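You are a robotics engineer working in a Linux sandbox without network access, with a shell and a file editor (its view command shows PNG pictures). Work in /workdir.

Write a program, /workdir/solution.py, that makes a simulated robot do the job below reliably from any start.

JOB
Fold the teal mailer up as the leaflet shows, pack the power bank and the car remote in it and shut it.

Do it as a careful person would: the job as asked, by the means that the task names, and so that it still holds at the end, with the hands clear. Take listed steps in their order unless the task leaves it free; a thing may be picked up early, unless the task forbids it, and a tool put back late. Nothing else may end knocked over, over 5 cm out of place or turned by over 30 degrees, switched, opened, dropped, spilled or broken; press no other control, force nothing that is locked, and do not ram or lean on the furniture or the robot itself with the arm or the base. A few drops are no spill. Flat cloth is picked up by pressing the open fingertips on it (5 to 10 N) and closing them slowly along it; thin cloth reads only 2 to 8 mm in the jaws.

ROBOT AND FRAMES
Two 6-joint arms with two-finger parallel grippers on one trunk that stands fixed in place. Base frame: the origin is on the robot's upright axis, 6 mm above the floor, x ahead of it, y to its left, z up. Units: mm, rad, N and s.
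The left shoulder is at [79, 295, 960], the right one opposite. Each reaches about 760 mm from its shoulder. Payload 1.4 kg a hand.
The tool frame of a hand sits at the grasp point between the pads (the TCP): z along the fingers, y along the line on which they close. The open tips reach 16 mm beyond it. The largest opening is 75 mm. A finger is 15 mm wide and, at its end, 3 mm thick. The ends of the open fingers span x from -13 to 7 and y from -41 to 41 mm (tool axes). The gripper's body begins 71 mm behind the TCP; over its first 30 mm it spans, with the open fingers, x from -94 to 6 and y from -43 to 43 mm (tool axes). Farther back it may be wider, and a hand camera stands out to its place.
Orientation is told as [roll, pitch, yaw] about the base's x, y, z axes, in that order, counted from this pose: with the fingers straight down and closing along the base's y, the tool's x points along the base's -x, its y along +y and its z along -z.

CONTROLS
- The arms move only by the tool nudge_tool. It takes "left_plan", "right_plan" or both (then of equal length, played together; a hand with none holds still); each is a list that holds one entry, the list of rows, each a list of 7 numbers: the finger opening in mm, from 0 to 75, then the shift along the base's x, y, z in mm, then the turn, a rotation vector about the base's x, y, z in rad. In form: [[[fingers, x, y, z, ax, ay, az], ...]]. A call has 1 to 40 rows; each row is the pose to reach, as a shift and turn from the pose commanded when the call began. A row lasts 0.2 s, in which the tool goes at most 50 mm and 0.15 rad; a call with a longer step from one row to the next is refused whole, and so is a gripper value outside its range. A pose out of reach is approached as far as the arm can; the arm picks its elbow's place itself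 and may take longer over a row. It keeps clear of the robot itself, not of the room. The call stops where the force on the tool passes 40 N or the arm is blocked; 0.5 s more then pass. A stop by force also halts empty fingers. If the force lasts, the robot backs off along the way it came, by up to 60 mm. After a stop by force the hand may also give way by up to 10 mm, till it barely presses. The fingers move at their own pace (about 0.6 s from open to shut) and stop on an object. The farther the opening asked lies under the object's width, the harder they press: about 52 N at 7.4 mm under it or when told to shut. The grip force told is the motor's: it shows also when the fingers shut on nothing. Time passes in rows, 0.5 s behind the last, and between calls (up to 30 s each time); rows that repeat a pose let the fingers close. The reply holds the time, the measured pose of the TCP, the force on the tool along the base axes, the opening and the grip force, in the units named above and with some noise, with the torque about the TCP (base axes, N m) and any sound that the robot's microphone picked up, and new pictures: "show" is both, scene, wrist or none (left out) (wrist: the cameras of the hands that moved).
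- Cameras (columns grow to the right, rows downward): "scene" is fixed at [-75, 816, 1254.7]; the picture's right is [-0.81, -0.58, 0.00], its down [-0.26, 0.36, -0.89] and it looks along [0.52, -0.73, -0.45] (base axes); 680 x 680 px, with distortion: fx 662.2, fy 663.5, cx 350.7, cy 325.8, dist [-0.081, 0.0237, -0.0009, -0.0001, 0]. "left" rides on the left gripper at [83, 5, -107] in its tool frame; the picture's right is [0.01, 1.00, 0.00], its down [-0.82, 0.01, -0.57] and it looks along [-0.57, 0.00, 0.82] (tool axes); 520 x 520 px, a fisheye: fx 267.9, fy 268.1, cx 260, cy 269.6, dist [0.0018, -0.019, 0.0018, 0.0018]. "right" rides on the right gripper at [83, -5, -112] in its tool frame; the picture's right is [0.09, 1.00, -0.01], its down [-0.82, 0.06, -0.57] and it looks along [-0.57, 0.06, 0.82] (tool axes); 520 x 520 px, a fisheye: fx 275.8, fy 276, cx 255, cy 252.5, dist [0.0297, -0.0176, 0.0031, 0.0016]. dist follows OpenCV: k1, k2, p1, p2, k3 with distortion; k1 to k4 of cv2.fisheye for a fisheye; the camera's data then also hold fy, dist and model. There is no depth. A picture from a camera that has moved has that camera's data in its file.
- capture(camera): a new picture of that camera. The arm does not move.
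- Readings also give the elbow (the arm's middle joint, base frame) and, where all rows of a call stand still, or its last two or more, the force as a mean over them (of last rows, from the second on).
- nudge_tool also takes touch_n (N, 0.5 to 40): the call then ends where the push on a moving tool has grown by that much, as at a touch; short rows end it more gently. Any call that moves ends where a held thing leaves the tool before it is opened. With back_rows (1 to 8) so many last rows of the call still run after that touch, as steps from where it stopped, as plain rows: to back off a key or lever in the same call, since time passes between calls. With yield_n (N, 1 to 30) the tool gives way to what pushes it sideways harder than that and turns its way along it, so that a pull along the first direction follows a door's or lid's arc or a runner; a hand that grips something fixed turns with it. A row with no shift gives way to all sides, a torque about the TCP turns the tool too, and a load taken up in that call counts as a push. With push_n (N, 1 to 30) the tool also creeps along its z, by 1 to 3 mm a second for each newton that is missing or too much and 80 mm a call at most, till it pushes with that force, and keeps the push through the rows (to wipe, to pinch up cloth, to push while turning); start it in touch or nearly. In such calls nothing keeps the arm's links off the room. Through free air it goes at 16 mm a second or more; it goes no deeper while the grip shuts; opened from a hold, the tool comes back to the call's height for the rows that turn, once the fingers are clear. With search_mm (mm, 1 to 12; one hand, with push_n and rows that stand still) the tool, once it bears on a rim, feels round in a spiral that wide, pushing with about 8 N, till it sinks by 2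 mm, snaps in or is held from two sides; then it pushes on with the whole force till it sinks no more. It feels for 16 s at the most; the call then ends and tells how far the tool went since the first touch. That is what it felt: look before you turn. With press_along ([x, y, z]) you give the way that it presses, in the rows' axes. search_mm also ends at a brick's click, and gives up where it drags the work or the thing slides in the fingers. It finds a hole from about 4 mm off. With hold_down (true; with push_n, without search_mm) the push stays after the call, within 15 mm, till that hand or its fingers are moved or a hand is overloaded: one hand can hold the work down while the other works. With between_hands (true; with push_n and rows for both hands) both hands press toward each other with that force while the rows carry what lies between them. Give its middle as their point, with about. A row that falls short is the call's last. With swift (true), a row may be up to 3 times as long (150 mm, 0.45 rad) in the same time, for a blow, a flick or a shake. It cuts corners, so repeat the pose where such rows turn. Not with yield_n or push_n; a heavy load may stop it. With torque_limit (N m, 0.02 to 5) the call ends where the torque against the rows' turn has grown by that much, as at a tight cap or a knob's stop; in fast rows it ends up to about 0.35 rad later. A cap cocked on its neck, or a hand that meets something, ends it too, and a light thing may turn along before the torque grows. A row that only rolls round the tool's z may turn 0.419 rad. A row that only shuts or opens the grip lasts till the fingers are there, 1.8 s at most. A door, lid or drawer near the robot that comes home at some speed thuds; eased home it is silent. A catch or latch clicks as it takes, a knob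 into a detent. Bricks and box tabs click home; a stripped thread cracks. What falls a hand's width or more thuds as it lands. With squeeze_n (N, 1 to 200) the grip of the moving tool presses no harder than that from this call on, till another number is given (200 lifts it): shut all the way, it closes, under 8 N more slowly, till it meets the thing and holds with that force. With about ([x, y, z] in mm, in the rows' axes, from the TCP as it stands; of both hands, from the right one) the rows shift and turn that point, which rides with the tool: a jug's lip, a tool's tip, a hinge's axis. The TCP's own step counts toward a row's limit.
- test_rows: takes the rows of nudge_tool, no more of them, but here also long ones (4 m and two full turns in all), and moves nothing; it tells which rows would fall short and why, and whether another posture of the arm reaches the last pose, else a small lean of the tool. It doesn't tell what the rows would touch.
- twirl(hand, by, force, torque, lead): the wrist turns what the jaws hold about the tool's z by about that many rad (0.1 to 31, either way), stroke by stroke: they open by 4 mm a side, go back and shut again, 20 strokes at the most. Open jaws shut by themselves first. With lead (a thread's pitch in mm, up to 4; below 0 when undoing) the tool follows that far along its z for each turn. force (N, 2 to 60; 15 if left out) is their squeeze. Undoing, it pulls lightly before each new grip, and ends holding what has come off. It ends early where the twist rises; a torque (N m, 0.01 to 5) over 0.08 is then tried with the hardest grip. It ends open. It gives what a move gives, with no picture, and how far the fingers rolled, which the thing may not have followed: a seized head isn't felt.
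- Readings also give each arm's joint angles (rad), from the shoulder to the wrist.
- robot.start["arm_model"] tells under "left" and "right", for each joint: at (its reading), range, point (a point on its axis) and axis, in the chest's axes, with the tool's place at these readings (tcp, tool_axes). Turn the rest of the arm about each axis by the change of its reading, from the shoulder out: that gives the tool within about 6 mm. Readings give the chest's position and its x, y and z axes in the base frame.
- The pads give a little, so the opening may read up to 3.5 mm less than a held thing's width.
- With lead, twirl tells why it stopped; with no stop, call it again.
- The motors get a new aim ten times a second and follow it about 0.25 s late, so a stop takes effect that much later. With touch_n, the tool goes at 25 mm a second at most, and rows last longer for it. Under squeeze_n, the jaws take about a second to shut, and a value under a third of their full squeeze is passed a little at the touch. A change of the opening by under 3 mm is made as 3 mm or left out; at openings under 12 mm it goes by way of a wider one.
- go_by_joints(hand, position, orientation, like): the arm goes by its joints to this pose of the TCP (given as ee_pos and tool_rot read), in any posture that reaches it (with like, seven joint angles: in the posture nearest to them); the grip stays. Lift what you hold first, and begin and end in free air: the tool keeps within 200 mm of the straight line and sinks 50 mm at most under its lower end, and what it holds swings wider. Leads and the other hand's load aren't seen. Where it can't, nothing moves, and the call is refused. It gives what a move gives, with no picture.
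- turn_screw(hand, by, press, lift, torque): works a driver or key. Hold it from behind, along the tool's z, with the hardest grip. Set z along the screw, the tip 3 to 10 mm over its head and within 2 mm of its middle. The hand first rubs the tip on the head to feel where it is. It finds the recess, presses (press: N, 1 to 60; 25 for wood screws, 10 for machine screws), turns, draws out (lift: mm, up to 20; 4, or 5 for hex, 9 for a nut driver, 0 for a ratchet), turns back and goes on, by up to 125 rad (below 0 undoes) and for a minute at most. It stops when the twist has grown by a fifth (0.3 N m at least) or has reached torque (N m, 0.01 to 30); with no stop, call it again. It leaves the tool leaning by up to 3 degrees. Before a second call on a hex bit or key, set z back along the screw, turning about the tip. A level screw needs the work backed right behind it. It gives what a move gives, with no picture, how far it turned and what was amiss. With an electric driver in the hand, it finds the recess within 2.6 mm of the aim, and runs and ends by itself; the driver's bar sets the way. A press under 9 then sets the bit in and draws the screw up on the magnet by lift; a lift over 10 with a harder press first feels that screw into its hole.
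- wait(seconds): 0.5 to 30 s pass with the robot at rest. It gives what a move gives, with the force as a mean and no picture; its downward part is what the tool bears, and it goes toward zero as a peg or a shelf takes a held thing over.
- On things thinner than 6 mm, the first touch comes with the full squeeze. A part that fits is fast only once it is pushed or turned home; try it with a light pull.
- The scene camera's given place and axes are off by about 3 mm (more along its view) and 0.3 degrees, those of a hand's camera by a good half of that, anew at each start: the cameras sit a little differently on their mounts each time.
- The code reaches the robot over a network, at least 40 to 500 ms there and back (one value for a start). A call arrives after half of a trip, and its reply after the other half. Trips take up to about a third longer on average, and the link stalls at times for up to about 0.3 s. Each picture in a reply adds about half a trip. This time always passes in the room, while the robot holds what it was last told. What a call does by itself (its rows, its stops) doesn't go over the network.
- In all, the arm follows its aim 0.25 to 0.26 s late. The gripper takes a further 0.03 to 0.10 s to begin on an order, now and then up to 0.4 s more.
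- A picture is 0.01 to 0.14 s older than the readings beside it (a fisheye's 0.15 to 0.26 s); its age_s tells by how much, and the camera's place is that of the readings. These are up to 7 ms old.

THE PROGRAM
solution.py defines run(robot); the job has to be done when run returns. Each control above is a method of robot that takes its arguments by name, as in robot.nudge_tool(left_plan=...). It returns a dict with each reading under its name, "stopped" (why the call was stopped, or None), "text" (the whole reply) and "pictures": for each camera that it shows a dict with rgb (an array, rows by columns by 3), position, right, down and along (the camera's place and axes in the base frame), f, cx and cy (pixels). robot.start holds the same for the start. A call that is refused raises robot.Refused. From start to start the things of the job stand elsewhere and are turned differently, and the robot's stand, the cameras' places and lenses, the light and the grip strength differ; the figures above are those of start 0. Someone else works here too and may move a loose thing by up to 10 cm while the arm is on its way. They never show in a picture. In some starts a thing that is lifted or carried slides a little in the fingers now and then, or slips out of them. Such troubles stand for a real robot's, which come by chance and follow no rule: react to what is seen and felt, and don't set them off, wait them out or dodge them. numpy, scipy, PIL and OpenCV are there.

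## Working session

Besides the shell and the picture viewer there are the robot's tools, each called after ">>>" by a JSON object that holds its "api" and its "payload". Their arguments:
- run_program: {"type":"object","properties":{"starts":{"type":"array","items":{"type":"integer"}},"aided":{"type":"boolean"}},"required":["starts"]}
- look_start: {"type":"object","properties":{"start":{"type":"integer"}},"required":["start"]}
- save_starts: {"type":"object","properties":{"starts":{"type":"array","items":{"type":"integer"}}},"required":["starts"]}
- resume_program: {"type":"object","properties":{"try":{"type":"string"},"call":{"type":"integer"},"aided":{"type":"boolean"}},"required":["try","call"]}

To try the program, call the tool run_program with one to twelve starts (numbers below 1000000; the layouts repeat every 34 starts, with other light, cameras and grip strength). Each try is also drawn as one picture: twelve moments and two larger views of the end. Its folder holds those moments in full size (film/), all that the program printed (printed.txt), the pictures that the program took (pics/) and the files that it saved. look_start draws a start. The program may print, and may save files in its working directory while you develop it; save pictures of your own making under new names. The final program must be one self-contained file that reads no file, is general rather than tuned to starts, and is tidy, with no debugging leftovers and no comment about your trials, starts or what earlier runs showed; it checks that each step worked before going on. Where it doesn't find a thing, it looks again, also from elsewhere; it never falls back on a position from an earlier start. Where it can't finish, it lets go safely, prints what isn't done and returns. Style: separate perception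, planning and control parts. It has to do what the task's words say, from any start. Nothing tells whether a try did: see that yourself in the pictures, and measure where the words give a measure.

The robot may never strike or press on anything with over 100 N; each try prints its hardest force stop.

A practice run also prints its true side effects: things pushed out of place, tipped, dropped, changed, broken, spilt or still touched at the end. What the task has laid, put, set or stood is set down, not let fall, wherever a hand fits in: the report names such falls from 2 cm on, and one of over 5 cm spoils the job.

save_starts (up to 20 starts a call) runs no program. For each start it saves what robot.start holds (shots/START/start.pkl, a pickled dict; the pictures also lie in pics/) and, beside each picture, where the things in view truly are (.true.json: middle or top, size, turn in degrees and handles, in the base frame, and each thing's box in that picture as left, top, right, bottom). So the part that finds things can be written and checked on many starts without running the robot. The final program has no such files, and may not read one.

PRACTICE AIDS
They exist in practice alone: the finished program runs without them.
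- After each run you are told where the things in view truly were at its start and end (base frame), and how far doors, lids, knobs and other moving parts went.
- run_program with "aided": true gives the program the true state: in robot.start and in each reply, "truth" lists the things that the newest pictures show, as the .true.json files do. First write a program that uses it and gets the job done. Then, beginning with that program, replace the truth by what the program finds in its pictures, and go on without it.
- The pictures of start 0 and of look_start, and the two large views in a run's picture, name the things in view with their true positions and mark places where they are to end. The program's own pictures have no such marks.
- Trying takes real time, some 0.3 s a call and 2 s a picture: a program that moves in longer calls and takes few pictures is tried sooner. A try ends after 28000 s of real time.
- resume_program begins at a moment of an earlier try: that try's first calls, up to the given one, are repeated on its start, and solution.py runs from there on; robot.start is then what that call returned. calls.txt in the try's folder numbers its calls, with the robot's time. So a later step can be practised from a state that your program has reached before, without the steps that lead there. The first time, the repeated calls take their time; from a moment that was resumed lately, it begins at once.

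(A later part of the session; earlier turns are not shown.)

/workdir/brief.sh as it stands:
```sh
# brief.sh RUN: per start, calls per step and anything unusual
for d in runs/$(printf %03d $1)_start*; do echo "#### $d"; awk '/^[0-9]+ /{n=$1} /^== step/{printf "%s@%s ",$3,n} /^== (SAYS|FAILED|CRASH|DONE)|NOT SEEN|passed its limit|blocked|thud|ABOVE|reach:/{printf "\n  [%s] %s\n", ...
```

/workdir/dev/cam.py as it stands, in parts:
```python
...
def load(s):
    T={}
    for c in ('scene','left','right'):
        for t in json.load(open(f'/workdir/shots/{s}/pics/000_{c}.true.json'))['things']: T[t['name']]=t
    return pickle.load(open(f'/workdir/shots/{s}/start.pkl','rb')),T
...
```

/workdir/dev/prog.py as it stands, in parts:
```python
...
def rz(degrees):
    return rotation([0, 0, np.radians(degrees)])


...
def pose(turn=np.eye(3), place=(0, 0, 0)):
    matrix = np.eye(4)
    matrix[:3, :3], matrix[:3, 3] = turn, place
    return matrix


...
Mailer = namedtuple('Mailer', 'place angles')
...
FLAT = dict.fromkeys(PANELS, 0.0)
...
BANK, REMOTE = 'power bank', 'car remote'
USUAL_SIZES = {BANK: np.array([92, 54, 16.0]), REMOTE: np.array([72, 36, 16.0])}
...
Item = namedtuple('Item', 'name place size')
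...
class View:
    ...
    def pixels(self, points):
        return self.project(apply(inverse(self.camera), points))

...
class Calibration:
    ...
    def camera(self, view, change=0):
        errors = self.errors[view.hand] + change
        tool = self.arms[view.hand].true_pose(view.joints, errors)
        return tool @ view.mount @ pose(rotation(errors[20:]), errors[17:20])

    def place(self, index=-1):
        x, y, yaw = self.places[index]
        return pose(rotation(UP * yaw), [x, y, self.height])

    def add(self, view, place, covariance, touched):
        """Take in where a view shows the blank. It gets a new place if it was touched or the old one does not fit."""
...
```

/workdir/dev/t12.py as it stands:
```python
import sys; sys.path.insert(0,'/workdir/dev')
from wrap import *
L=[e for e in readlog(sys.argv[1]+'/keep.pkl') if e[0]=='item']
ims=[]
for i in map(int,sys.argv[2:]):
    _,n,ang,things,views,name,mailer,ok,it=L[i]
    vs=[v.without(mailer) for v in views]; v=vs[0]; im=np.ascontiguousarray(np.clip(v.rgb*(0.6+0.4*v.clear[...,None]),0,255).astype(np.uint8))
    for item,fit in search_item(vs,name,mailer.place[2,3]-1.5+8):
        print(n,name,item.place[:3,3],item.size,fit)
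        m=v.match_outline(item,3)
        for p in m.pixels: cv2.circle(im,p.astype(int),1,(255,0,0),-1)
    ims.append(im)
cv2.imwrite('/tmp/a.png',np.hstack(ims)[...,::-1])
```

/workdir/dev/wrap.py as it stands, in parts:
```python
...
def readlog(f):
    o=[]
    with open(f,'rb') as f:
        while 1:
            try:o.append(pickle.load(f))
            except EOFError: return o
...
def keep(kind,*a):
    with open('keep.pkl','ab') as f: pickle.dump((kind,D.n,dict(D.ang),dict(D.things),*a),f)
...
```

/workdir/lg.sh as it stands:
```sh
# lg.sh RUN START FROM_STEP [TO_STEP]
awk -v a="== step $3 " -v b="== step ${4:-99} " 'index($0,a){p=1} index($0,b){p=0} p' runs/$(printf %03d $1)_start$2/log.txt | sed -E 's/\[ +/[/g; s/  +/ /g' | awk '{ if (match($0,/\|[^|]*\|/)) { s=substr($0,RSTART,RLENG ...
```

>>> {"api": "run_program", "payload": {"starts": [12,1,2,3,4,6], "aided": true}}

```text
start 12: the program ran to its end; ended at 793 s after 403 calls; force stops 0; side effects: none; picture: runs/085_start12/film.png
truly, at the start (base frame, mm): teal mailer middle [392.0, 65.0, 743.0], turned -2.0 degrees; power bank middle [265.0, -281.0, 750.0], turned 162.0 degrees; teal mailer inside top [392.0, 69.0, 745.0], turned -2.0 degrees; car remote middle [344.0, 495.0, 749.0], turned -21.0 degrees; teal mailer left front ear middle [281.0, -12.0, 743.0], turned to -0.0 degrees (shut 90.0, open 0.0); teal mailer left lid wing middle [299.0, 230.0, 743.0], turned to 0.0 degrees (shut 90.0, open 0.0); teal mailer lid middle [397.0, 226.0, 743.0], turned to -0.0 degrees (shut 90.0, open 0.0); teal mailer tuck flap middle [400.0, 302.0, 743.0], turned to -0.0 degrees (shut 90.0, open 0.0); teal mailer left outer wall middle [274.0, 68.0, 743.0], turned to -0.0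 degrees (shut 90.0, open 0.0); teal mailer left back ear middle [287.0, 148.0, 743.0], turned to 0.0 degrees (shut 90.0, open 0.0); teal mailer front wall middle [389.0, -17.0, 743.0], turned to 0.0 degrees (shut 90.0, open 0.0); teal mailer left wall top middle [242.0, 70.0, 743.0], turned to -0.0 degrees (shut 90.0, open 0.0); teal mailer back wall middle [395.0, 146.0, 743.0], turned to -0.0 degrees (shut 90.0, open 0.0); teal mailer left inner wall middle [210.0, 71.0, 743.0], turned to -0.0 degrees (shut 90.0, open 0.0); teal mailer right lid wing middle [495.0, 223.0, 743.0], turned to 0.0 degrees (shut 90.0, open 0.0); teal mailer right back ear middle [502.0, 141.0, 743.0], turned to 0.0 degrees (shut 90.0, open 0.0)
truly, at the end (base frame, mm): teal mailer middle [459.0, 7.0, 743.0], turned -95.0 degrees; teal mailer left wall top middle [466.0, 92.0, 802.0], turned to 81.4 degrees (shut 90.0, open 0.0); teal mailer left outer wall middle [467.0, 95.0, 772.0], turned to 89.6 degrees (shut 90.0, open 0.0); teal mailer right wall top middle [451.0, -78.0, 802.0], turned to 80.7 degrees (shut 90.0, open 0.0); teal mailer left inner wall middle [466.0, 88.0, 774.0], turned to 97.8 degrees (shut 90.0, open 0.0); teal mailer right outer wall middle [451.0, -81.0, 772.0], turned to 89.6 degrees (shut 90.0, open 0.0); teal mailer right inner wall middle [451.0, -74.0, 774.0], turned to 98.5 degrees (shut 90.0, open 0.0); teal mailer front wall middle [406.0, 12.0, 772.0], turned to 89.1 degrees (shut 90.0, open 0.0); teal mailer lid middle [459.0, 7.0, 799.0], turned to 91.3 degrees (shut 90.0, open 0.0)
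truly, parts that move: teal mailer left front ear turns from 90 (shut) to 0 (open) degrees: -0 at the start, -68.1 to 164.4 on the way, 89.5 at the end; teal mailer left lid wing turns from 90 (shut) to 0 (open) degrees: 0 at the start, -11.5 to 155 on the way, 90.8 at the end; teal mailer lid turns from 90 (shut) to 0 (open) degrees: -0 at the start, -13.8 to 91.3 on the way, 91.3 at the end; teal mailer tuck flap turns from 90 (shut) to 0 (open) degrees: -0 at the start, -0 to 135.2 on the way, 88.3 at the end; teal mailer left outer wall turns from 90 (shut) to 0 (open) degrees: -0 at the start, -0 to 90.5 on the way, 89.6 at the end; teal mailer left back ear turns from 90 (shut) to 0 (open) degrees: 0 at the start, -41.8 to 161.6 on the way, 89.5 at the end; teal mailer front wall turns from 90 (shut) to 0 (open) degrees: 0 at the start, 0 to 159.5 on the way, 89.1 at the end; teal mailer left wall top turns from 90 (shut) to 0 (open) degrees: -0 at the start, -0 to 99 on the way, 81.4 at the end

start 1: the program ran to its end; ended at 822 s after 458 calls; force stops 0; side effects: none; picture: runs/085_start1/film.png
truly, at the start (base frame, mm): teal mailer middle [518.0, -56.0, 743.0], turned 158.0 degrees; power bank middle [342.0, -346.0, 750.0], turned -149.0 degrees; teal mailer inside top [517.0, -60.0, 745.0], turned 158.0 degrees; car remote middle [591.0, 182.0, 750.0], turned -10.0 degrees; teal mailer right lid wing middle [367.0, -171.0, 743.0], turned to 0.0 degrees (shut 90.0, open 0.0); teal mailer right back ear middle [388.0, -91.0, 743.0], turned to 0.0 degrees (shut 90.0, open 0.0); teal mailer lid middle [459.0, -207.0, 743.0], turned to -0.0 degrees (shut 90.0, open 0.0); teal mailer tuck flap middle [431.0, -277.0, 743.0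], turned to -0.0 degrees (shut 90.0, open 0.0); teal mailer back wall middle [488.0, -132.0, 743.0], turned to -0.0 degrees (shut 90.0, open 0.0); teal mailer right outer wall middle [409.0, -13.0, 743.0], turned to -0.0 degrees (shut 90.0, open 0.0); teal mailer right wall top middle [379.0, -1.0, 743.0], turned to 0.0 degrees (shut 90.0, open 0.0); teal mailer right inner wall middle [349.0, 10.0, 743.0], turned to 0.0 degrees (shut 90.0, open 0.0); teal mailer left lid wing middle [550.0, -243.0, 743.0], turned to 0.0 degrees (shut 90.0, open 0.0); teal mailer left back ear middle [589.0, -171.0, 743.0], turned to 0.0 degrees (shut 90.0, open 0.0); teal mailer right front ear middle [447.0, 58.0, 743.0], turned to -0.0 degrees (shut 90.0, open 0.0); teal mailer front wall middle [548.0, 19.0, 743.0], turned to 0.0 degrees (shut 90.0, open 0.0)
truly, at the end (base frame, mm): teal mailer middle [420.0, -5.0, 743.0], turned -96.0 degrees; teal mailer right wall top middle [411.0, -90.0, 802.0], turned to 80.6 degrees (shut 90.0, open 0.0); teal mailer left wall top middle [430.0, 80.0, 802.0], turned to 80.5 degrees (shut 90.0, open 0.0); teal mailer right outer wall middle [411.0, -93.0, 773.0], turned to 89.6 degrees (shut 90.0, open 0.0); teal mailer left outer wall middle [430.0, 83.0, 773.0], turned to 89.6 degrees (shut 90.0, open 0.0); teal mailer right inner wall middle [412.0, -86.0, 774.0], turned to 98.6 degrees (shut 90.0, open 0.0); teal mailer left inner wall middle [429.0, 76.0, 774.0], turned to 98.7 degrees (shut 90.0, open 0.0); teal mailer front wall middle [368.0, 1.0, 772.0], turned to 89.1 degrees (shut 90.0, open 0.0); teal mailer lid middle [421.0, -5.0, 799.0], turned to 91.3 degrees (shut 90.0, open 0.0)
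truly, parts that move: teal mailer right lid wing turns from 90 (shut) to 0 (open) degrees: 0 at the start, -10.8 to 172 on the way, 91 at the end; teal mailer right back ear turns from 90 (shut) to 0 (open) degrees: 0 at the start, -47.6 to 157.7 on the way, 89.5 at the end; teal mailer lid turns from 90 (shut) to 0 (open) degrees: -0 at the start, -16.8 to 91.3 on the way, 91.3 at the end; teal mailer tuck flap turns from 90 (shut) to 0 (open) degrees: -0 at the start, -0 to 138.5 on the way, 88.3 at the end; teal mailer back wall turns from 90 (shut) to 0 (open) degrees: -0 at the start, -0 to 153.3 on the way, 91.3 at the end; teal mailer right outer wall turns from 90 (shut) to 0 (open) degrees: -0 at the start, -0 to 90.5 on the way, 89.6 at the end; teal mailer right wall top turns from 90 (shut) to 0 (open) degrees: 0 at the start, 0 to 98.6 on the way, 80.6 at the end; teal mailer right inner wall turns from 90 (shut) to 0 (open) degrees: 0 at the start, 0 to 111.2 on the way, 98.6 at the end

start 2: the program ran to its end; ended at 704 s after 380 calls; force stops 0; side effects: none; picture: runs/085_start2/film.png
truly, at the start (base frame, mm): teal mailer middle [487.0, 46.0, 742.0], turned 160.0 degrees; power bank middle [560.0, 312.0, 749.0], turned -114.0 degrees; teal mailer inside top [485.0, 43.0, 744.0], turned 160.0 degrees; car remote middle [600.0, -445.0, 749.0], turned 50.0 degrees; teal mailer right inner wall middle [316.0, 108.0, 742.0], turned to -0.0 degrees (shut 90.0, open 0.0); teal mailer right wall top middle [346.0, 97.0, 742.0], turned to -0.0 degrees (shut 90.0, open 0.0); teal mailer right outer wall middle [376.0, 86.0, 742.0], turned to -0.0 degrees (shut 90.0, open 0.0); teal mailer right front ear middle [412.0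, 158.0, 742.0], turned to -0.0 degrees (shut 90.0, open 0.0); teal mailer right back ear middle [358.0, 8.0, 742.0], turned to 0.0 degrees (shut 90.0, open 0.0); teal mailer right lid wing middle [339.0, -73.0, 742.0], turned to 0.0 degrees (shut 90.0, open 0.0); teal mailer front wall middle [514.0, 123.0, 742.0], turned to 0.0 degrees (shut 90.0, open 0.0); teal mailer back wall middle [459.0, -31.0, 742.0], turned to -0.0 degrees (shut 90.0, open 0.0); teal mailer lid middle [432.0, -106.0, 742.0], turned to -0.0 degrees (shut 90.0, open 0.0); teal mailer left front ear middle [615.0, 85.0, 742.0], turned to -0.0 degrees (shut 90.0, open 0.0); teal mailer left outer wall middle [597.0, 6.0, 742.0], turned to -0.0 degrees (shut 90.0, open 0.0); teal mailer left back ear middle [561.0, -66.0, 742.0], turned to 0.0 degrees (shut 90.0, open 0.0)
truly, at the end (base frame, mm): teal mailer middle [437.0, -14.0, 742.0], turned -90.0 degrees; teal mailer right wall top middle [438.0, -99.0, 801.0], turned to 81.2 degrees (shut 90.0, open 0.0); teal mailer left wall top middle [437.0, 71.0, 801.0], turned to 78.5 degrees (shut 90.0, open 0.0); teal mailer right outer wall middle [438.0, -102.0, 772.0], turned to 89.6 degrees (shut 90.0, open 0.0); teal mailer right inner wall middle [438.0, -95.0, 773.0], turned to 98.0 degrees (shut 90.0, open 0.0); teal mailer left outer wall middle [437.0, 75.0, 772.0], turned to 89.6 degrees (shut 90.0, open 0.0); teal mailer left inner wall middle [437.0, 68.0, 773.0], turned to 100.7 degrees (shut 90.0, open 0.0); teal mailer front wall middle [385.0, -14.0, 771.0], turned to 89.1 degrees (shut 90.0, open 0.0); teal mailer lid middle [438.0, -14.0, 798.0], turned to 91.3 degrees (shut 90.0, open 0.0)
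truly, parts that move: teal mailer right inner wall turns from 90 (shut) to 0 (open) degrees: -0 at the start, -0 to 107.9 on the way, 98 at the end; teal mailer right wall top turns from 90 (shut) to 0 (open) degrees: -0 at the start, -0 to 98.2 on the way, 81.2 at the end; teal mailer right outer wall turns from 90 (shut) to 0 (open) degrees: -0 at the start, -0 to 90.5 on the way, 89.6 at the end; teal mailer right front ear turns from 90 (shut) to 0 (open) degrees: -0 at the start, -68.8 to 164.3 on the way, 89.5 at the end; teal mailer right back ear turns from 90 (shut) to 0 (open) degrees: 0 at the start, -43.3 to 162.4 on the way, 89.5 at the end; teal mailer right lid wing turns from 90 (shut) to 0 (open) degrees: 0 at the start, -12.5 to 172 on the way, 91 at the end; teal mailer front wall turns from 90 (shut) to 0 (open) degrees: 0 at the start, 0 to 159.9 on the way, 89.1 at the end; teal mailer back wall turns from 90 (shut) to 0 (open) degrees: -0 at the start, -0 to 152 on the way, 91.3 at the end

start 3: the program ran to its end; ended at 627 s after 327 calls; force stops 0; side effects: none; picture: runs/085_start3/film.png
truly, at the start (base frame, mm): teal mailer middle [375.0, -70.0, 751.0], turned -84.0 degrees; power bank middle [441.0, -447.0, 757.0], turned -145.0 degrees; teal mailer inside top [379.0, -69.0, 752.0], turned -84.0 degrees; car remote middle [339.0, 217.0, 757.0], turned -136.0 degrees; teal mailer left front ear middle [284.0, 29.0, 751.0], turned to -0.0 degrees (shut 90.0, open 0.0); teal mailer left wall top middle [358.0, 79.0, 751.0], turned to 0.0 degrees (shut 90.0, open 0.0); teal mailer left inner wall middle [355.0, 111.0, 751.0], turned to 0.0 degrees (shut 90.0, open 0.0); teal mailer left outer wall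 middle [362.0, 47.0, 751.0], turned to -0.0 degrees (shut 90.0, open 0.0); teal mailer right front ear middle [307.0, -186.0, 751.0], turned to -0.0 degrees (shut 90.0, open 0.0); teal mailer right wall top middle [392.0, -219.0, 751.0], turned to 0.0 degrees (shut 90.0, open 0.0); teal mailer right outer wall middle [388.0, -187.0, 751.0], turned to -0.0 degrees (shut 90.0, open 0.0); teal mailer right inner wall middle [395.0, -250.0, 751.0], turned to 0.0 degrees (shut 90.0, open 0.0); teal mailer front wall middle [294.0, -79.0, 751.0], turned to 0.0 degrees (shut 90.0, open 0.0); teal mailer left back ear middle [443.0, 46.0, 751.0], turned to 0.0 degrees (shut 90.0, open 0.0); teal mailer right back ear middle [467.0, -168.0, 751.0], turned to 0.0 degrees (shut 90.0, open 0.0); teal mailer back wall middle [456.0, -61.0, 751.0], turned to -0.0 degrees (shut 90.0, open 0.0)
truly, at the end (base frame, mm): teal mailer middle [435.0, 1.0, 751.0], turned -90.0 degrees; power bank middle [441.0, -447.0, 757.0], turned -145.0 degrees; teal mailer inside top [439.0, 1.0, 752.0], turned -90.0 degrees; car remote middle [435.0, 43.0, 760.0], turned 179.0 degrees; teal mailer left lid wing middle [489.0, 99.0, 860.0], turned to 1.3 degrees (shut 90.0, open 0.0); teal mailer right lid wing middle [489.0, -98.0, 860.0], turned to -1.1 degrees (shut 90.0, open 0.0); teal mailer left wall top middle [435.0, 86.0, 809.0], turned to 79.7 degrees (shut 90.0, open 0.0); teal mailer right wall top middle [435.0, -85.0, 809.0], turned to 80.8 degrees (shut 90.0, open 0.0); teal mailer left outer wall middle [435.0, 89.0, 780.0], turned to 89.6 degrees (shut 90.0, open 0.0); teal mailer right outer wall middle [435.0, -88.0, 780.0], turned to 89.6 degrees (shut 90.0, open 0.0); teal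 mailer left inner wall middle [435.0, 82.0, 781.0], turned to 99.5 degrees (shut 90.0, open 0.0); teal mailer right inner wall middle [435.0, -81.0, 781.0], turned to 98.4 degrees (shut 90.0, open 0.0); teal mailer tuck flap middle [484.0, 1.0, 935.0], turned to 12.6 degrees (shut 90.0, open 0.0); teal mailer front wall middle [382.0, 1.0, 779.0], turned to 89.1 degrees (shut 90.0, open 0.0); teal mailer lid middle [489.0, 1.0, 860.0], turned to 0.3 degrees (shut 90.0, open 0.0)
truly, parts that move: teal mailer left front ear turns from 90 (shut) to 0 (open) degrees: -0 at the start, -66.5 to 160.3 on the way, 89.5 at the end; teal mailer left wall top turns from 90 (shut) to 0 (open) degrees: 0 at the start, 0 to 98.8 on the way, 79.7 at the end; teal mailer left inner wall turns from 90 (shut) to 0 (open) degrees: 0 at the start, 0 to 111.3 on the way, 99.5 at the end; teal mailer left outer wall turns from 90 (shut) to 0 (open) degrees: -0 at the start, -0 to 90.6 on the way, 89.6 at the end; teal mailer right front ear turns from 90 (shut) to 0 (open) degrees: -0 at the start, -66.5 to 162 on the way, 89.5 at the end; teal mailer right wall top turns from 90 (shut) to 0 (open) degrees: 0 at the start, 0 to 98.8 on the way, 80.8 at the end; teal mailer right outer wall turns from 90 (shut) to 0 (open) degrees: -0 at the start, -0 to 90.6 on the way, 89.6 at the end; teal mailer right inner wall turns from 90 (shut) to 0 (open) degrees: 0 at the start, 0 to 105.9 on the way, 98.4 at the end

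start 4: the program ran to its end; ended at 720 s after 387 calls; force stops 0; side effects: none; picture: runs/085_start4/film.png
truly, at the start (base frame, mm): teal mailer middle [397.0, -94.0, 741.0], turned -35.0 degrees; power bank middle [497.0, -446.0, 747.0], turned -175.0 degrees; teal mailer inside top [399.0, -91.0, 742.0], turned -35.0 degrees; car remote middle [377.0, 178.0, 747.0], turned -160.0 degrees; teal mailer left lid wing middle [408.0, 95.0, 741.0], turned to 0.0 degrees (shut 90.0, open 0.0); teal mailer right front ear middle [440.0, -221.0, 741.0], turned to -0.0 degrees (shut 90.0, open 0.0); teal mailer front wall middle [350.0, -160.0, 741.0], turned to 0.0 degrees (shut 90.0, open 0.0)
truly, at the end (base frame, mm): teal mailer middle [417.0, 5.0, 741.0], turned -96.0 degrees; teal mailer left wall top middle [426.0, 90.0, 799.0], turned to 81.1 degrees (shut 90.0, open 0.0); teal mailer right wall top middle [408.0, -80.0, 799.0], turned to 81.0 degrees (shut 90.0, open 0.0); teal mailer left outer wall middle [427.0, 93.0, 770.0], turned to 89.6 degrees (shut 90.0, open 0.0); teal mailer left inner wall middle [426.0, 86.0, 771.0], turned to 98.1 degrees (shut 90.0, open 0.0); teal mailer right outer wall middle [407.0, -83.0, 770.0], turned to 89.6 degrees (shut 90.0, open 0.0); teal mailer left lid wing middle [426.0, 79.0, 775.0], turned to 95.5 degrees (shut 90.0, open 0.0); teal mailer right inner wall middle [408.0, -76.0, 771.0], turned to 98.2 degrees (shut 90.0, open 0.0); teal mailer front wall middle [364.0, 11.0, 769.0], turned to 89.1 degrees (shut 90.0, open 0.0); teal mailer tuck flap middle [367.0, 10.0, 768.0], turned to 88.3 degrees (shut 90.0, open 0.0); teal mailer lid middle [417.0, 5.0, 796.0], turned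 to 91.3 degrees (shut 90.0, open 0.0)
truly, parts that move: teal mailer left lid wing turns from 90 (shut) to 0 (open) degrees: 0 at the start, -18.1 to 163 on the way, 95.5 at the end; teal mailer right front ear turns from 90 (shut) to 0 (open) degrees: -0 at the start, -67 to 160.8 on the way, 89.5 at the end; teal mailer front wall turns from 90 (shut) to 0 (open) degrees: 0 at the start, 0 to 158.5 on the way, 89.1 at the end; teal mailer left front ear turns from 90 (shut) to 0 (open) degrees: -0 at the start, -67 to 161.6 on the way, 89.5 at the end; teal mailer right outer wall turns from 90 (shut) to 0 (open) degrees: -0 at the start, -0 to 90.4 on the way, 89.6 at the end; teal mailer right wall top turns from 90 (shut) to 0 (open) degrees: 0 at the start, 0 to 98.3 on the way, 81 at the end; teal mailer right inner wall turns from 90 (shut) to 0 (open) degrees: 0 at the start, 0 to 107.4 on the way, 98.2 at the end; teal mailer left outer wall turns from 90 (shut) to 0 (open) degrees: -0 at the start, -0 to 90.6 on the way, 89.6 at the end

start 6: the program ran to its end; ended at 797 s after 403 calls; force stops 0; side effects: none; picture: runs/085_start6/film.png
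truly, at the start (base frame, mm): teal mailer middle [436.0, 122.0, 741.0], turned -62.0 degrees; power bank middle [446.0, -158.0, 748.0], turned 70.0 degrees; teal mailer inside top [440.0, 124.0, 742.0], turned -62.0 degrees; car remote middle [319.0, 436.0, 747.0], turned 101.0 degrees; teal mailer left inner wall middle [350.0, 282.0, 741.0], turned to 0.0 degrees (shut 90.0, open 0.0); teal mailer left wall top middle [365.0, 254.0, 741.0], turned to 0.0 degrees (shut 90.0, open 0.0); teal mailer left outer wall middle [380.0, 226.0, 741.0], turned to -0.0 degrees (shut 90.0, open 0.0); teal mailer left front ear middle [314.0, 179.0, 741.0], turned to -0.0 degrees (shut 90.0, open 0.0); teal mailer front wall middle [365.0, 84.0, 741.0], turned to 0.0 degrees (shut 90.0, open 0.0); teal mailer right front ear middle [417.0, -11.0, 741.0], turned to -0.0 degrees (shut 90.0, open 0.0); teal mailer left back ear middle [455.0, 255.0, 741.0], turned to 0.0 degrees (shut 90.0, open 0.0); teal mailer right outer wall middle [492.0, 19.0, 741.0], turned to -0.0 degrees (shut 90.0, open 0.0); teal mailer left lid wing middle [532.0, 285.0, 741.0], turned to 0.0 degrees (shut 90.0, open 0.0); teal mailer back wall middle [508.0, 161.0, 741.0], turned to -0.0 degrees (shut 90.0, open 0.0); teal mailer right wall top middle [507.0, -10.0, 741.0], turned to 0.0 degrees (shut 90.0, open 0.0); teal mailer right inner wall middle [522.0, -38.0, 741.0], turned to 0.0 degrees (shut 90.0, open 0.0)
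truly, at the end (base frame, mm): teal mailer middle [492.0, 7.0, 741.0], turned -95.0 degrees; teal mailer left wall top middle [498.0, 92.0, 799.0], turned to 80.7 degrees (shut 90.0, open 0.0); teal mailer right wall top middle [485.0, -78.0, 799.0], turned to 81.0 degrees (shut 90.0, open 0.0); teal mailer left outer wall middle [499.0, 96.0, 770.0], turned to 89.6 degrees (shut 90.0, open 0.0); teal mailer right outer wall middle [484.0, -81.0, 770.0], turned to 89.6 degrees (shut 90.0, open 0.0); teal mailer left inner wall middle [498.0, 88.0, 771.0], turned to 98.5 degrees (shut 90.0, open 0.0); teal mailer right inner wall middle [485.0, -74.0, 771.0], turned to 98.2 degrees (shut 90.0, open 0.0); teal mailer front wall middle [439.0, 12.0, 769.0], turned to 89.1 degrees (shut 90.0, open 0.0); teal mailer tuck flap middle [442.0, 11.0, 769.0], turned to 88.3 degrees (shut 90.0, open 0.0); teal mailer lid middle [492.0, 7.0, 796.0], turned to 91.3 degrees (shut 90.0, open 0.0)
truly, parts that move: teal mailer left inner wall turns from 90 (shut) to 0 (open) degrees: 0 at the start, 0 to 108.1 on the way, 98.5 at the end; teal mailer left wall top turns from 90 (shut) to 0 (open) degrees: 0 at the start, 0 to 99.1 on the way, 80.7 at the end; teal mailer left outer wall turns from 90 (shut) to 0 (open) degrees: -0 at the start, -0 to 90.6 on the way, 89.6 at the end; teal mailer left front ear turns from 90 (shut) to 0 (open) degrees: -0 at the start, -44.3 to 161.5 on the way, 89.5 at the end; teal mailer front wall turns from 90 (shut) to 0 (open) degrees: 0 at the start, 0 to 152.3 on the way, 89.1 at the end; teal mailer right front ear turns from 90 (shut) to 0 (open) degrees: -0 at the start, -44.3 to 162.5 on the way, 89.5 at the end; teal mailer left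 back ear turns from 90 (shut) to 0 (open) degrees: 0 at the start, -43.1 to 158.6 on the way, 89.5 at the end; teal mailer right outer wall turns from 90 (shut) to 0 (open) degrees: -0 at the start, -0 to 90.4 on the way, 89.6 at the end
```

```bash
cd /workdir; bash brief.sh 85
```

```text
#### runs/085_start1
0@ 1@84 
  [90]    ITEM power bank NOT SEEN ([342.0, -346.0, 750.0], -149.0, [90.0, 53.0, 16.0], 0)
  [92]    ITEM power bank NOT SEEN ([342.0, -346.0, 750.0], -149.0, [90.0, 53.0, 16.0], 0)
  [113]    ITEM power bank NOT SEEN ([342.0, -346.0, 750.0], -149.0, [90.0, 53.0, 16.0], 0)
  [117]    ITEM power bank NOT SEEN ([342.0, -346.0, 750.0], -149.0, [90.0, 53.0, 16.0], 0)
  [119]    ITEM power bank NOT SEEN ([342.0, -346.0, 750.0], -149.0, [90.0, 53.0, 16.0], 0)
2@169 3@182 4@219 5@230 6@250 7@304 8@343 9@386 10@433 11@439 
  [450]    ABOVE 0.00
  [450]    ABOVE 0.00
  [458] == DONE
#### runs/085_start12
0@ 1@66 2@75 3@88 4@125 5@136 6@156 7@209 8@248 
  [287]    ITEM power bank NOT SEEN ([367.0, -320.0, 750.0], 176.0, [85.0, 50.0, 17.0], 0)
9@331 10@378 11@384 
  [395]    ABOVE 0.00
  [395]    ABOVE 0.00
  [403] == DONE
#### runs/085_start2
0@ 1@80 2@89 3@102 4@139 5@150 6@170 7@224 8@263 9@308 10@355 11@361 
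  [372]    ABOVE 0.00
  [372]    ABOVE 0.00
  [380] == DONE
#### runs/085_start3
0@ 1@76 2@98 3@123 4@160 5@171 6@191 7@245 8@284 
  [307] == SAYS Trying again, as the power bank is not to be reached
  [317] == SAYS Trying again, as the power bank is not to be reached
  [327] == FAILED Trouble the power bank is not to be reached
#### runs/085_start4
0@ 1@76 2@98 3@111 4@148 5@159 6@179 7@233 8@272 9@315 10@362 11@368 
  [379]    ABOVE 0.00
  [379]    ABOVE 0.00
  [387] == DONE
#### runs/085_start6
0@ 1@76 
  [84]    ITEM power bank NOT SEEN ([446.0, -158.0, 748.0], 70.0, [94.0, 55.0, 17.0], 0)
  [88]    ITEM power bank NOT SEEN ([446.0, -158.0, 748.0], 70.0, [94.0, 55.0, 17.0], 0)
2@108 3@127 4@164 5@175 6@195 7@249 8@288 9@331 10@378 11@384 
  [395]    ABOVE 0.00
  [395]    ABOVE 0.00
  [403] == DONE
```

```bash
cd /workdir && bash lg.sh 85 3 8 | tail -32 | cut -c1-170; echo; bash lg.sh 85 1 1 2 | grep -E "ITEM|reach_for|look_a" | cut -c1-150; python3 dev/t12.py runs/085_start1 1 2 4 6
```

```text
297 put_in+7 l e[1 -1 0] F[0 -1 1] o39/0 
298 put_in+8 l e[0 -1 -2] F[0 0 -2] o39/0 
299 handle+19 l e[0 -1 -1] F[1 -2 -1] o39/0 
300 examine_box+1 r e[1 -1 -1] F[-1 -1 -1] o26/0 l e[-1 0 -2] F[-1 -1 0] o39/0 
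 SEEN 0s [423.8 -2.1] -90.3
303 look_into_box+3 l e[-1 0 0] F[0 -3 0] o39/0 
304 look_into_box+4 r e[-1 0 0] F[3 -3 -1] o26/0 
 COVERED 2712 ('power bank', array([448., 6., 6.]), -55, 0, [93.0, 54.0, 16.0]) ('car remote', array([-42., 0., 9.]), 89, 0, [68.0, 34.0, 15.0])
306 look_into_box+8 r e[0 -2 -1] F[-1 2 1] o26/0 
307 look_into_box+9 l e[1 -1 -1] F[1 -3 -1] o39/0 r e[0 -1 -1] F[-1 -2 -1] o26/0 
== SAYS Trying again, as the power bank is not to be reached
308 retreat+9 l e[0 0 -1] F[1 0 0] o59/0 
309 retreat+9 l e[0 0 -2] F[0 0 -1] o59/0 
310 retreat+9 l e[0 -1 -1] F[1 -1 0] o59/0 
311 retreat+9 r e[0 -1 -2] F[0 2 0] o46/0 
312 retreat+9 r e[1 -1 -2] F[0 1 -1] o46/0 
313 retreat+9 r e[1 -1 0] F[-1 0 1] o46/0 
314 persist+5 l e[-1 -1 -2] F[-1 -2 0] o59/0 r e[1 -1 -1] F[0 -1 -1] o46/0 
 SEEN 0s [424. -1.3] -90.1
317 pack+1 l e[0 0 0] F[2 -1 0] o59/0 r e[1 0 0] F[-1 -2 -1] o46/0 
== SAYS Trying again, as the power bank is not to be reached
318 retreat+9 l e[0 0 0] F[0 0 0] o75/0 
319 retreat+9 l e[0 -1 -1] F[0 1 0] o75/0 
320 retreat+9 l e[0 -1 0] F[0 -1 2] o75/0 
321 retreat+9 r e[1 -1 -1] F[0 2 0] o66/0 
322 retreat+9 r e[0 -1 -1] F[-1 -2 -1] o66/0 
323 retreat+9 r e[1 0 1] F[0 0 1] o66/0 
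324 persist+5 l e[-1 -2 -1] F[0 -1 0] o75/0 r e[1 0 -1] F[1 -1 0] o66/0 
 SEEN 0s [423.7 -1.3] -90.0
327 pack+1 l e[0 0 -1] F[1 -1 0] o75/0 r e[0 0 -1] F[-2 -3 -1] o66/0 
== FAILED Trouble the power bank is not to be reached
cpu 25 {'lfe': 90, 'lt': 80, 'li': 100, 'lo': 90, 'rfe': 90, 'rt': 81, 'ro': 90, 'ri': 98, 'front': 89, 'lbe': 90, 'rbe': 90, 'back': 89, 'rw': -1, 'lw': 1, 'lid': 0, 'tu

88 look_again_for+2 r e[0 -1 1] F[-1 -1 0] o75/0 
 ITEM power bank [586.9 194.7] 158 [89.8 52.7] ([342.0, -346.0, 750.0], -149.0, [90.0, 53.0, 16.0], 0)
90 reach_for+15 l e[-1 1 0] F[3 1 0] o75/0 
 ITEM power bank NOT SEEN ([342.0, -346.0, 750.0], -149.0, [90.0, 53.0, 16.0], 0)
92 look_again_for+2 l e[-3 0 1] F[4 0 -1] o75/0 
 ITEM power bank NOT SEEN ([342.0, -346.0, 750.0], -149.0, [90.0, 53.0, 16.0], 0)
94 look_around_for+2 l e[-1 0 0] F[-2 -1 2] o75/0 r e[1 -1 -1] F[4 1 -1] o75/0 
95 look_around_for+4 l e[1 0 -1] F[-1 -1 0] o75/0 
97 look_around_for+4 l e[1 2 0] F[2 2 0] o75/0 
99 look_around_for+4 l e[-1 -1 -2] F[-2 -1 0] o75/0 
101 look_around_for+4 l e[0 1 -1] F[3 0 -2] o75/0 
103 look_around_for+5 l e[-1 1 1] F[-1 -1 1] o75/0 
104 look_around_for+4 r e[0 1 0] F[1 0 0] o75/0 
106 look_around_for+4 r e[-1 -2 -2] F[2 -1 0] o75/0 
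108 look_around_for+4 r e[1 -2 -2] F[0 0 0] o75/0 
110 look_around_for+4 r e[2 -1 0] F[1 0 0] o75/0 
112 look_around_for+5 r e[0 -1 1] F[0 0 1] o75/0 
 ITEM power bank [357.8 -341.7] -147 [89.7 52.7] ([342.0, -346.0, 750.0], -149.0, [90.0, 53.0, 16.0], 0)
113 reach_for+15 r e[1 0 1] F[0 0 0] o75/0 
 ITEM power bank NOT SEEN ([342.0, -346.0, 750.0], -149.0, [90.0, 53.0, 16.0], 0)
115 look_again_for+2 r e[2 -1 -1] F[0 0 0] o75/0 
 ITEM power bank [586.1 193.7] 145 [90.2 52.9] ([342.0, -346.0, 750.0], -149.0, [90.0, 53.0, 16.0], 0)
117 reach_for+15 l e[3 -2 0] F[-2 -2 0] o75/0 
 ITEM power bank NOT SEEN ([342.0, -346.0, 750.0], -149.0, [90.0, 53.0, 16.0], 0)
119 look_again_for+2 l e[0 -1 1] F[3 0 0] o75/0 
 ITEM power bank NOT SEEN ([342.0, -346.0, 750.0], -149.0, [90.0, 53.0, 16.0], 0)
121 look_around_for+2 l e[-1 -1 0] F[-1 -1 1] o75/0 r e[0 -2 0] F[2 1 -1] o75/0 
122 look_around_for+4 l e[0 -1 1] F[1 1 0] o75/0 
124 look_around_for+4 l e[0 2 0] F[0 -1 1] o75/0 
126 look_around_for+4 l e[1 1 -1] F[0 0 -1] o75/0 
128 look_around_for+4 l e[-2 2 0] F[-2 -1 0] o75/0 
130 look_around_for+5 l e[-3 -1 1] F[-1 0 1] o75/0 
131 look_around_for+4 r e[0 0 0] F[2 -1 0] o75/0 
133 look_around_for+4 r e[1 2 0] F[-1 1 0] o75/0 
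135 look_around_for+4 r e[-1 1 -1] F[-1 0 0] o75/0 
137 look_around_for+4 r e[3 1 -1] F[2 2 -1] o75/0 
139 look_around_for+5 r e[1 -2 1] F[-2 -1 1] o75/0 
 ITEM power bank [357.7 -342.1] -148 [89.2 52.4] ([342.0, -346.0, 750.0], -149.0, [90.0, 53.0, 16.0], 0)
140 reach_for+15 r e[1 1 0] F[-1 1 1] o75/0 
 ITEM power bank [356. -343.3] -146 [93. 54.6] ([342.0, -346.0, 750.0], -149.0, [90.0, 53.0, 16.0], 0)
142 reach_for+15 r e[1 1 2] F[0 0 1] o75/0 
 ITEM power bank [355.7 -342.3] -146 [91.6 53.7] ([342.0, -346.0, 750.0], -149.0, [90.0, 53.0, 16.0], 0)
 ITEM power bank [420.5 -419.7] 160 [88.5 51.9] ([406.0, -425.0, 750.0], 159.0, [90.0, 53.0, 16.0], 0)
154 look_again_for+2 l e[1 -1 0] F[-3 -1 0] o75/0 
 ITEM car remote [597. 190.7] 171 [72.8 36.4] ([591.0, 182.0, 750.0], -10.0, [72.0, 36.0, 17.0], 0)
156 reach_for+15 l e[1 -1 -1] F[-2 -1 0] o60/0 
 ITEM car remote [597.1 188.7] 171 [72.5 36.2] ([591.0, 182.0, 750.0], -10.0, [72.0, 36.0, 17.0], 0)
158 reach_for+15 l e[3 2 -2] F[2 1 0] o60/0 
 ITEM car remote [596.3 188.8] 170 [71.8 35.9] ([591.0, 182.0, 750.0], -10.0, [72.0, 36.0, 17.0], 0)
 ITEM car remote [480.3 339.4] -175 [72.7 36.3] ([476.0, 333.0, 750.0], 5.0, [72.0, 36.0, 17.0], 0)
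91 power bank [604.7 179.4 748.5] [91.  53.4 16. ] 0.3116883116883117
91 power bank [607.1 178.9 748.5] [90.8 53.3 16. ] 0.2987012987012987
91 power bank [609.5 181.3 748.5] [90.  52.8 16. ] 0.25
93 power bank [857.4 655.6 748.5] [91.7 53.8 16. ] 0.7272727272727273
93 power bank [851.4 656.2 748.5] [91.7 53.8 16. ] 0.7169811320754716
93 power bank [851.5 656.2 748.5] [91.8 53.9 16. ] 0.7115384615384616
93 power bank [ 833.6 -186.9  748.5] [92. 54. 16.] 0.6956521739130435
93 power bank [ 835.1 -187.8  748.5] [93.2 54.7 16. ] 0.6595744680851063
93 power bank [879.1 129.  748.5] [91.1 53.5 16. ] 0.5974025974025974
93 power bank [721.6 553.  748.5] [91.9 54.  16. ] 0.5
93 power bank [718.2 553.7 748.5] [92.4 54.3 16. ] 0.46
93 power bank [718.9 553.3 748.5] [92.1 54.1 16. ] 0.46
93 power bank [861.1  37.3 748.5] [92.5 54.3 16. ] 0.40350877192982454
93 power bank [859.1  28.7 748.5] [92.4 54.3 16. ] 0.39622641509433965
93 power bank [876.4  32.3 748.5] [91.6 53.8 16. ] 0.3442622950819672
93 power bank [606.6 178.7 748.5] [91.  53.4 16. ] 0.33766233766233766
93 power bank [887.8 494.2 748.5] [91.7 53.8 16. ] 0.3333333333333333
93 power bank [606.6 178.7 748.5] [91.  53.4 16. ] 0.3246753246753247
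93 power bank [585.6 182.1 748.5] [91.2 53.5 16. ] 0.3116883116883117
114 power bank [ 356.4 -343.2  748.5] [93.1 54.6 16. ] 0.6753246753246753
114 power bank [ 356.4 -343.2  748.5] [93.2 54.7 16. ] 0.6666666666666666
114 power bank [ 356.4 -343.2  748.5] [93.1 54.6 16. ] 0.6493506493506493
114 power bank [ 231.9 -336.8  748.5] [92.6 54.3 16. ] 0.6181818181818182
114 power bank [ 210.  -319.8  748.5] [92.9 54.5 16. ] 0.5121951219512195
114 power bank [272.4 -22.  748.5] [92.2 54.1 16. ] 0.07246376811594203
118 power bank [611.3 194.8 748.5] [91.1 53.5 16. ] 0.2987012987012987
118 power bank [609.6 181.  748.5] [88.4 51.9 16. ] 0.29333333333333333
118 power bank [609.7 180.9 748.5] [88.7 52.1 16. ] 0.2631578947368421
```

View /tmp/a.png

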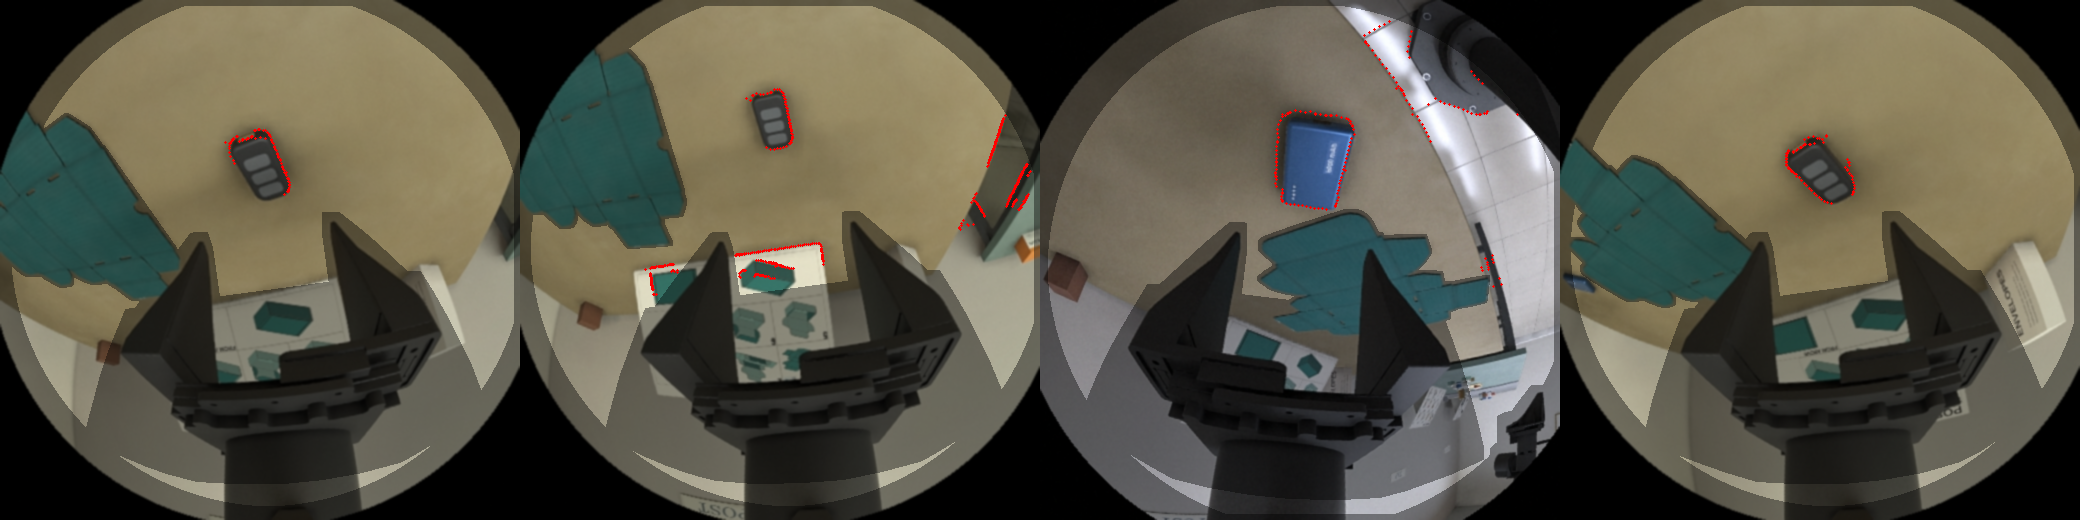

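```bash
cd /workdir && grep ITEM runs/085_start3/log.txt | cut -c1-130; cat dev/t14.py; cat > dev/t16.py <<'E'
"""collect item sightings with truth (in the calibrated frame) into /tmp/items.pkl, and draw crops"""
import sys; sys.path.insert(0,'/workdir/dev')
from wrap import *
out=[]
for d in sorted(glob.glob('/workdir/runs/0[89]*_start*')):
    if not os.path.exists(d+'/keep.pkl'): continue
    st=sorted(glob.glob(d+'/state_1_*'))
    if not st: continue
    eyes=pickle.load(open(st[0],'rb'))[0].eyes
    if not hasattr(eyes,'fix'): continue
    for e in readlog(d+'/keep.pkl'):
        if e[0]=='item' and e[5] in e[3]: cases=[(e[4],e[5],e[6])]
        elif e[0]=='survey':
            for v in e[4]: v.camera=eyes.calibration.camera(v)
            cases=[(e[4],n,Mailer(e[5],FLAT)) for n in USUAL_SIZES]
        else: continue
        for views,name,mailer in cases:
            t=e[3][name]; out.append((d[14:],e[1],views,name,mailer,Item(name,eyes.fix@pose(rz(t['yaw']),t['centre']),np.array(t['size'])),eyes.table))
pickle.dump(out,open('/tmp/items.pkl','wb')); print(len(out))
E
python3 dev/t16.py; python3 - <<'E'
import sys; sys.path.insert(0,'/workdir/dev')
from wrap import *
L=pickle.load(open('/tmp/items.pkl','rb')); seen=set(); ims={BANK:[],REMOTE:[]}
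for d,n,views,name,mailer,t,table in L:
    k=(d[4:],name)
    if len(views)>1 or k in seen: continue
    v=views[0]
    if np.linalg.norm(v.camera[:3,3]-t.place[:3,3])>260: continue
    seen.add(k); p=v.pixels(t.place[:3,3]); ims[name].append(cv2.resize(cv2.getRectSubPix(v.rgb,(130,130),tuple(map(float,p))),(170,170)))
rows=[]
for n in ims:
    a=ims[n][:16]; a+=[a[0]*0]*(16-len(a)); rows+=[np.hstack(a[:8]),np.hstack(a[8:])]
cv2.imwrite('/tmp/a.png',np.vstack(rows)[...,::-1])
E
```

```text
   ITEM power bank [ 430.2 -447.7] -146 [92.6 54.3] ([441.0, -447.0, 757.0], -145.0, [93.0, 54.0, 16.0], 0)
   ITEM car remote [328.1 215.8] -135 [68.6 34.3] ([339.0, 217.0, 757.0], -136.0, [68.0, 34.0, 15.0], 0)
   ITEM power bank [ 806.4 -576.6] -134 [88.  51.7] ([441.0, -447.0, 757.0], -145.0, [93.0, 54.0, 16.0], 0)
   ITEM car remote [328.3 215.2] -136 [68.3 34.2] ([339.0, 217.0, 757.0], -136.0, [68.0, 34.0, 15.0], 0)
   ITEM car remote [329.6 215.9] -136 [67.8 33.9] ([339.0, 217.0, 757.0], -136.0, [68.0, 34.0, 15.0], 0)
   ITEM car remote [328.7 215.4] -136 [66.8 33.4] ([339.0, 217.0, 757.0], -136.0, [68.0, 34.0, 15.0], 0)
   ITEM car remote [481.7 341. ] -175 [67.4 33.7] ([492.0, 342.0, 757.0], -174.0, [68.0, 34.0, 15.0], 0)
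   ITEM car remote [482.1 339.8] -175 [67.4 33.7] ([492.0, 342.0, 757.0], -174.0, [68.0, 34.0, 15.0], 0)
   ITEM car remote [482.1 339. ] -175 [66.6 33.3] ([492.0, 342.0, 757.0], -174.0, [68.0, 34.0, 15.0], 0)
"""regression of the item search over all kept views"""
import sys; sys.path.insert(0,'/workdir/dev')
from wrap import *
from multiprocessing import Pool
def one(d):
    out=[]; T=None
    try: L=readlog(d)
    except Exception: return out
    for e in L:
        things=e[3]
        if e[0]=='survey' and things:
            m=Mailer(e[5],FLAT); vs=[v.without(m) for v in e[4]]; T=Table(Ground(vs,m.place[2,3]-1.5),mailer_parts(m)); names=list(USUAL_SIZES)
        elif e[0]=='item' and things: m=e[6]; vs=[v.without(m) for v in e[4]]; names=[e[5]]
        else: continue
        for name in names:
            if name not in things: continue
            c=[(np.linalg.norm(it.place[:2,3]-things[name]['centre'][:2])<24 and abs(wrap(bearing(it.place[:,0])-things[name]['yaw'],180))<7,sh,it) for it,sh in search_item(vs,name,m.place[2,3]+6.5) if T is None or T.room(it.place[:3,3])>0]
            g=max([s for k,s,_ in c if k],default=0); b=max([(s,*it.place[:2,3]) for k,s,it in c if not k],default=(0,))
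            out.append((d[5:-9],e[0],e[1],name,round(float(g),2),np.round(b,2).tolist()))
    return out
if __name__=='__main__':
    R=sum(Pool(8).map(one,sorted(glob.glob('runs/*/keep.pkl'))[-int(sys.argv[1]):]),[]); print(len(R))
    for r in R:
        if r[4]<.8 or r[5][0]>.55: print(*r)bash: 12128 Killed                     python3 dev/t16.py
Traceback (most recent call last):
  File "<stdin>", line 3, in <module>
FileNotFoundError: [Errno 2] No such file or directory: '/tmp/items.pkl'
```

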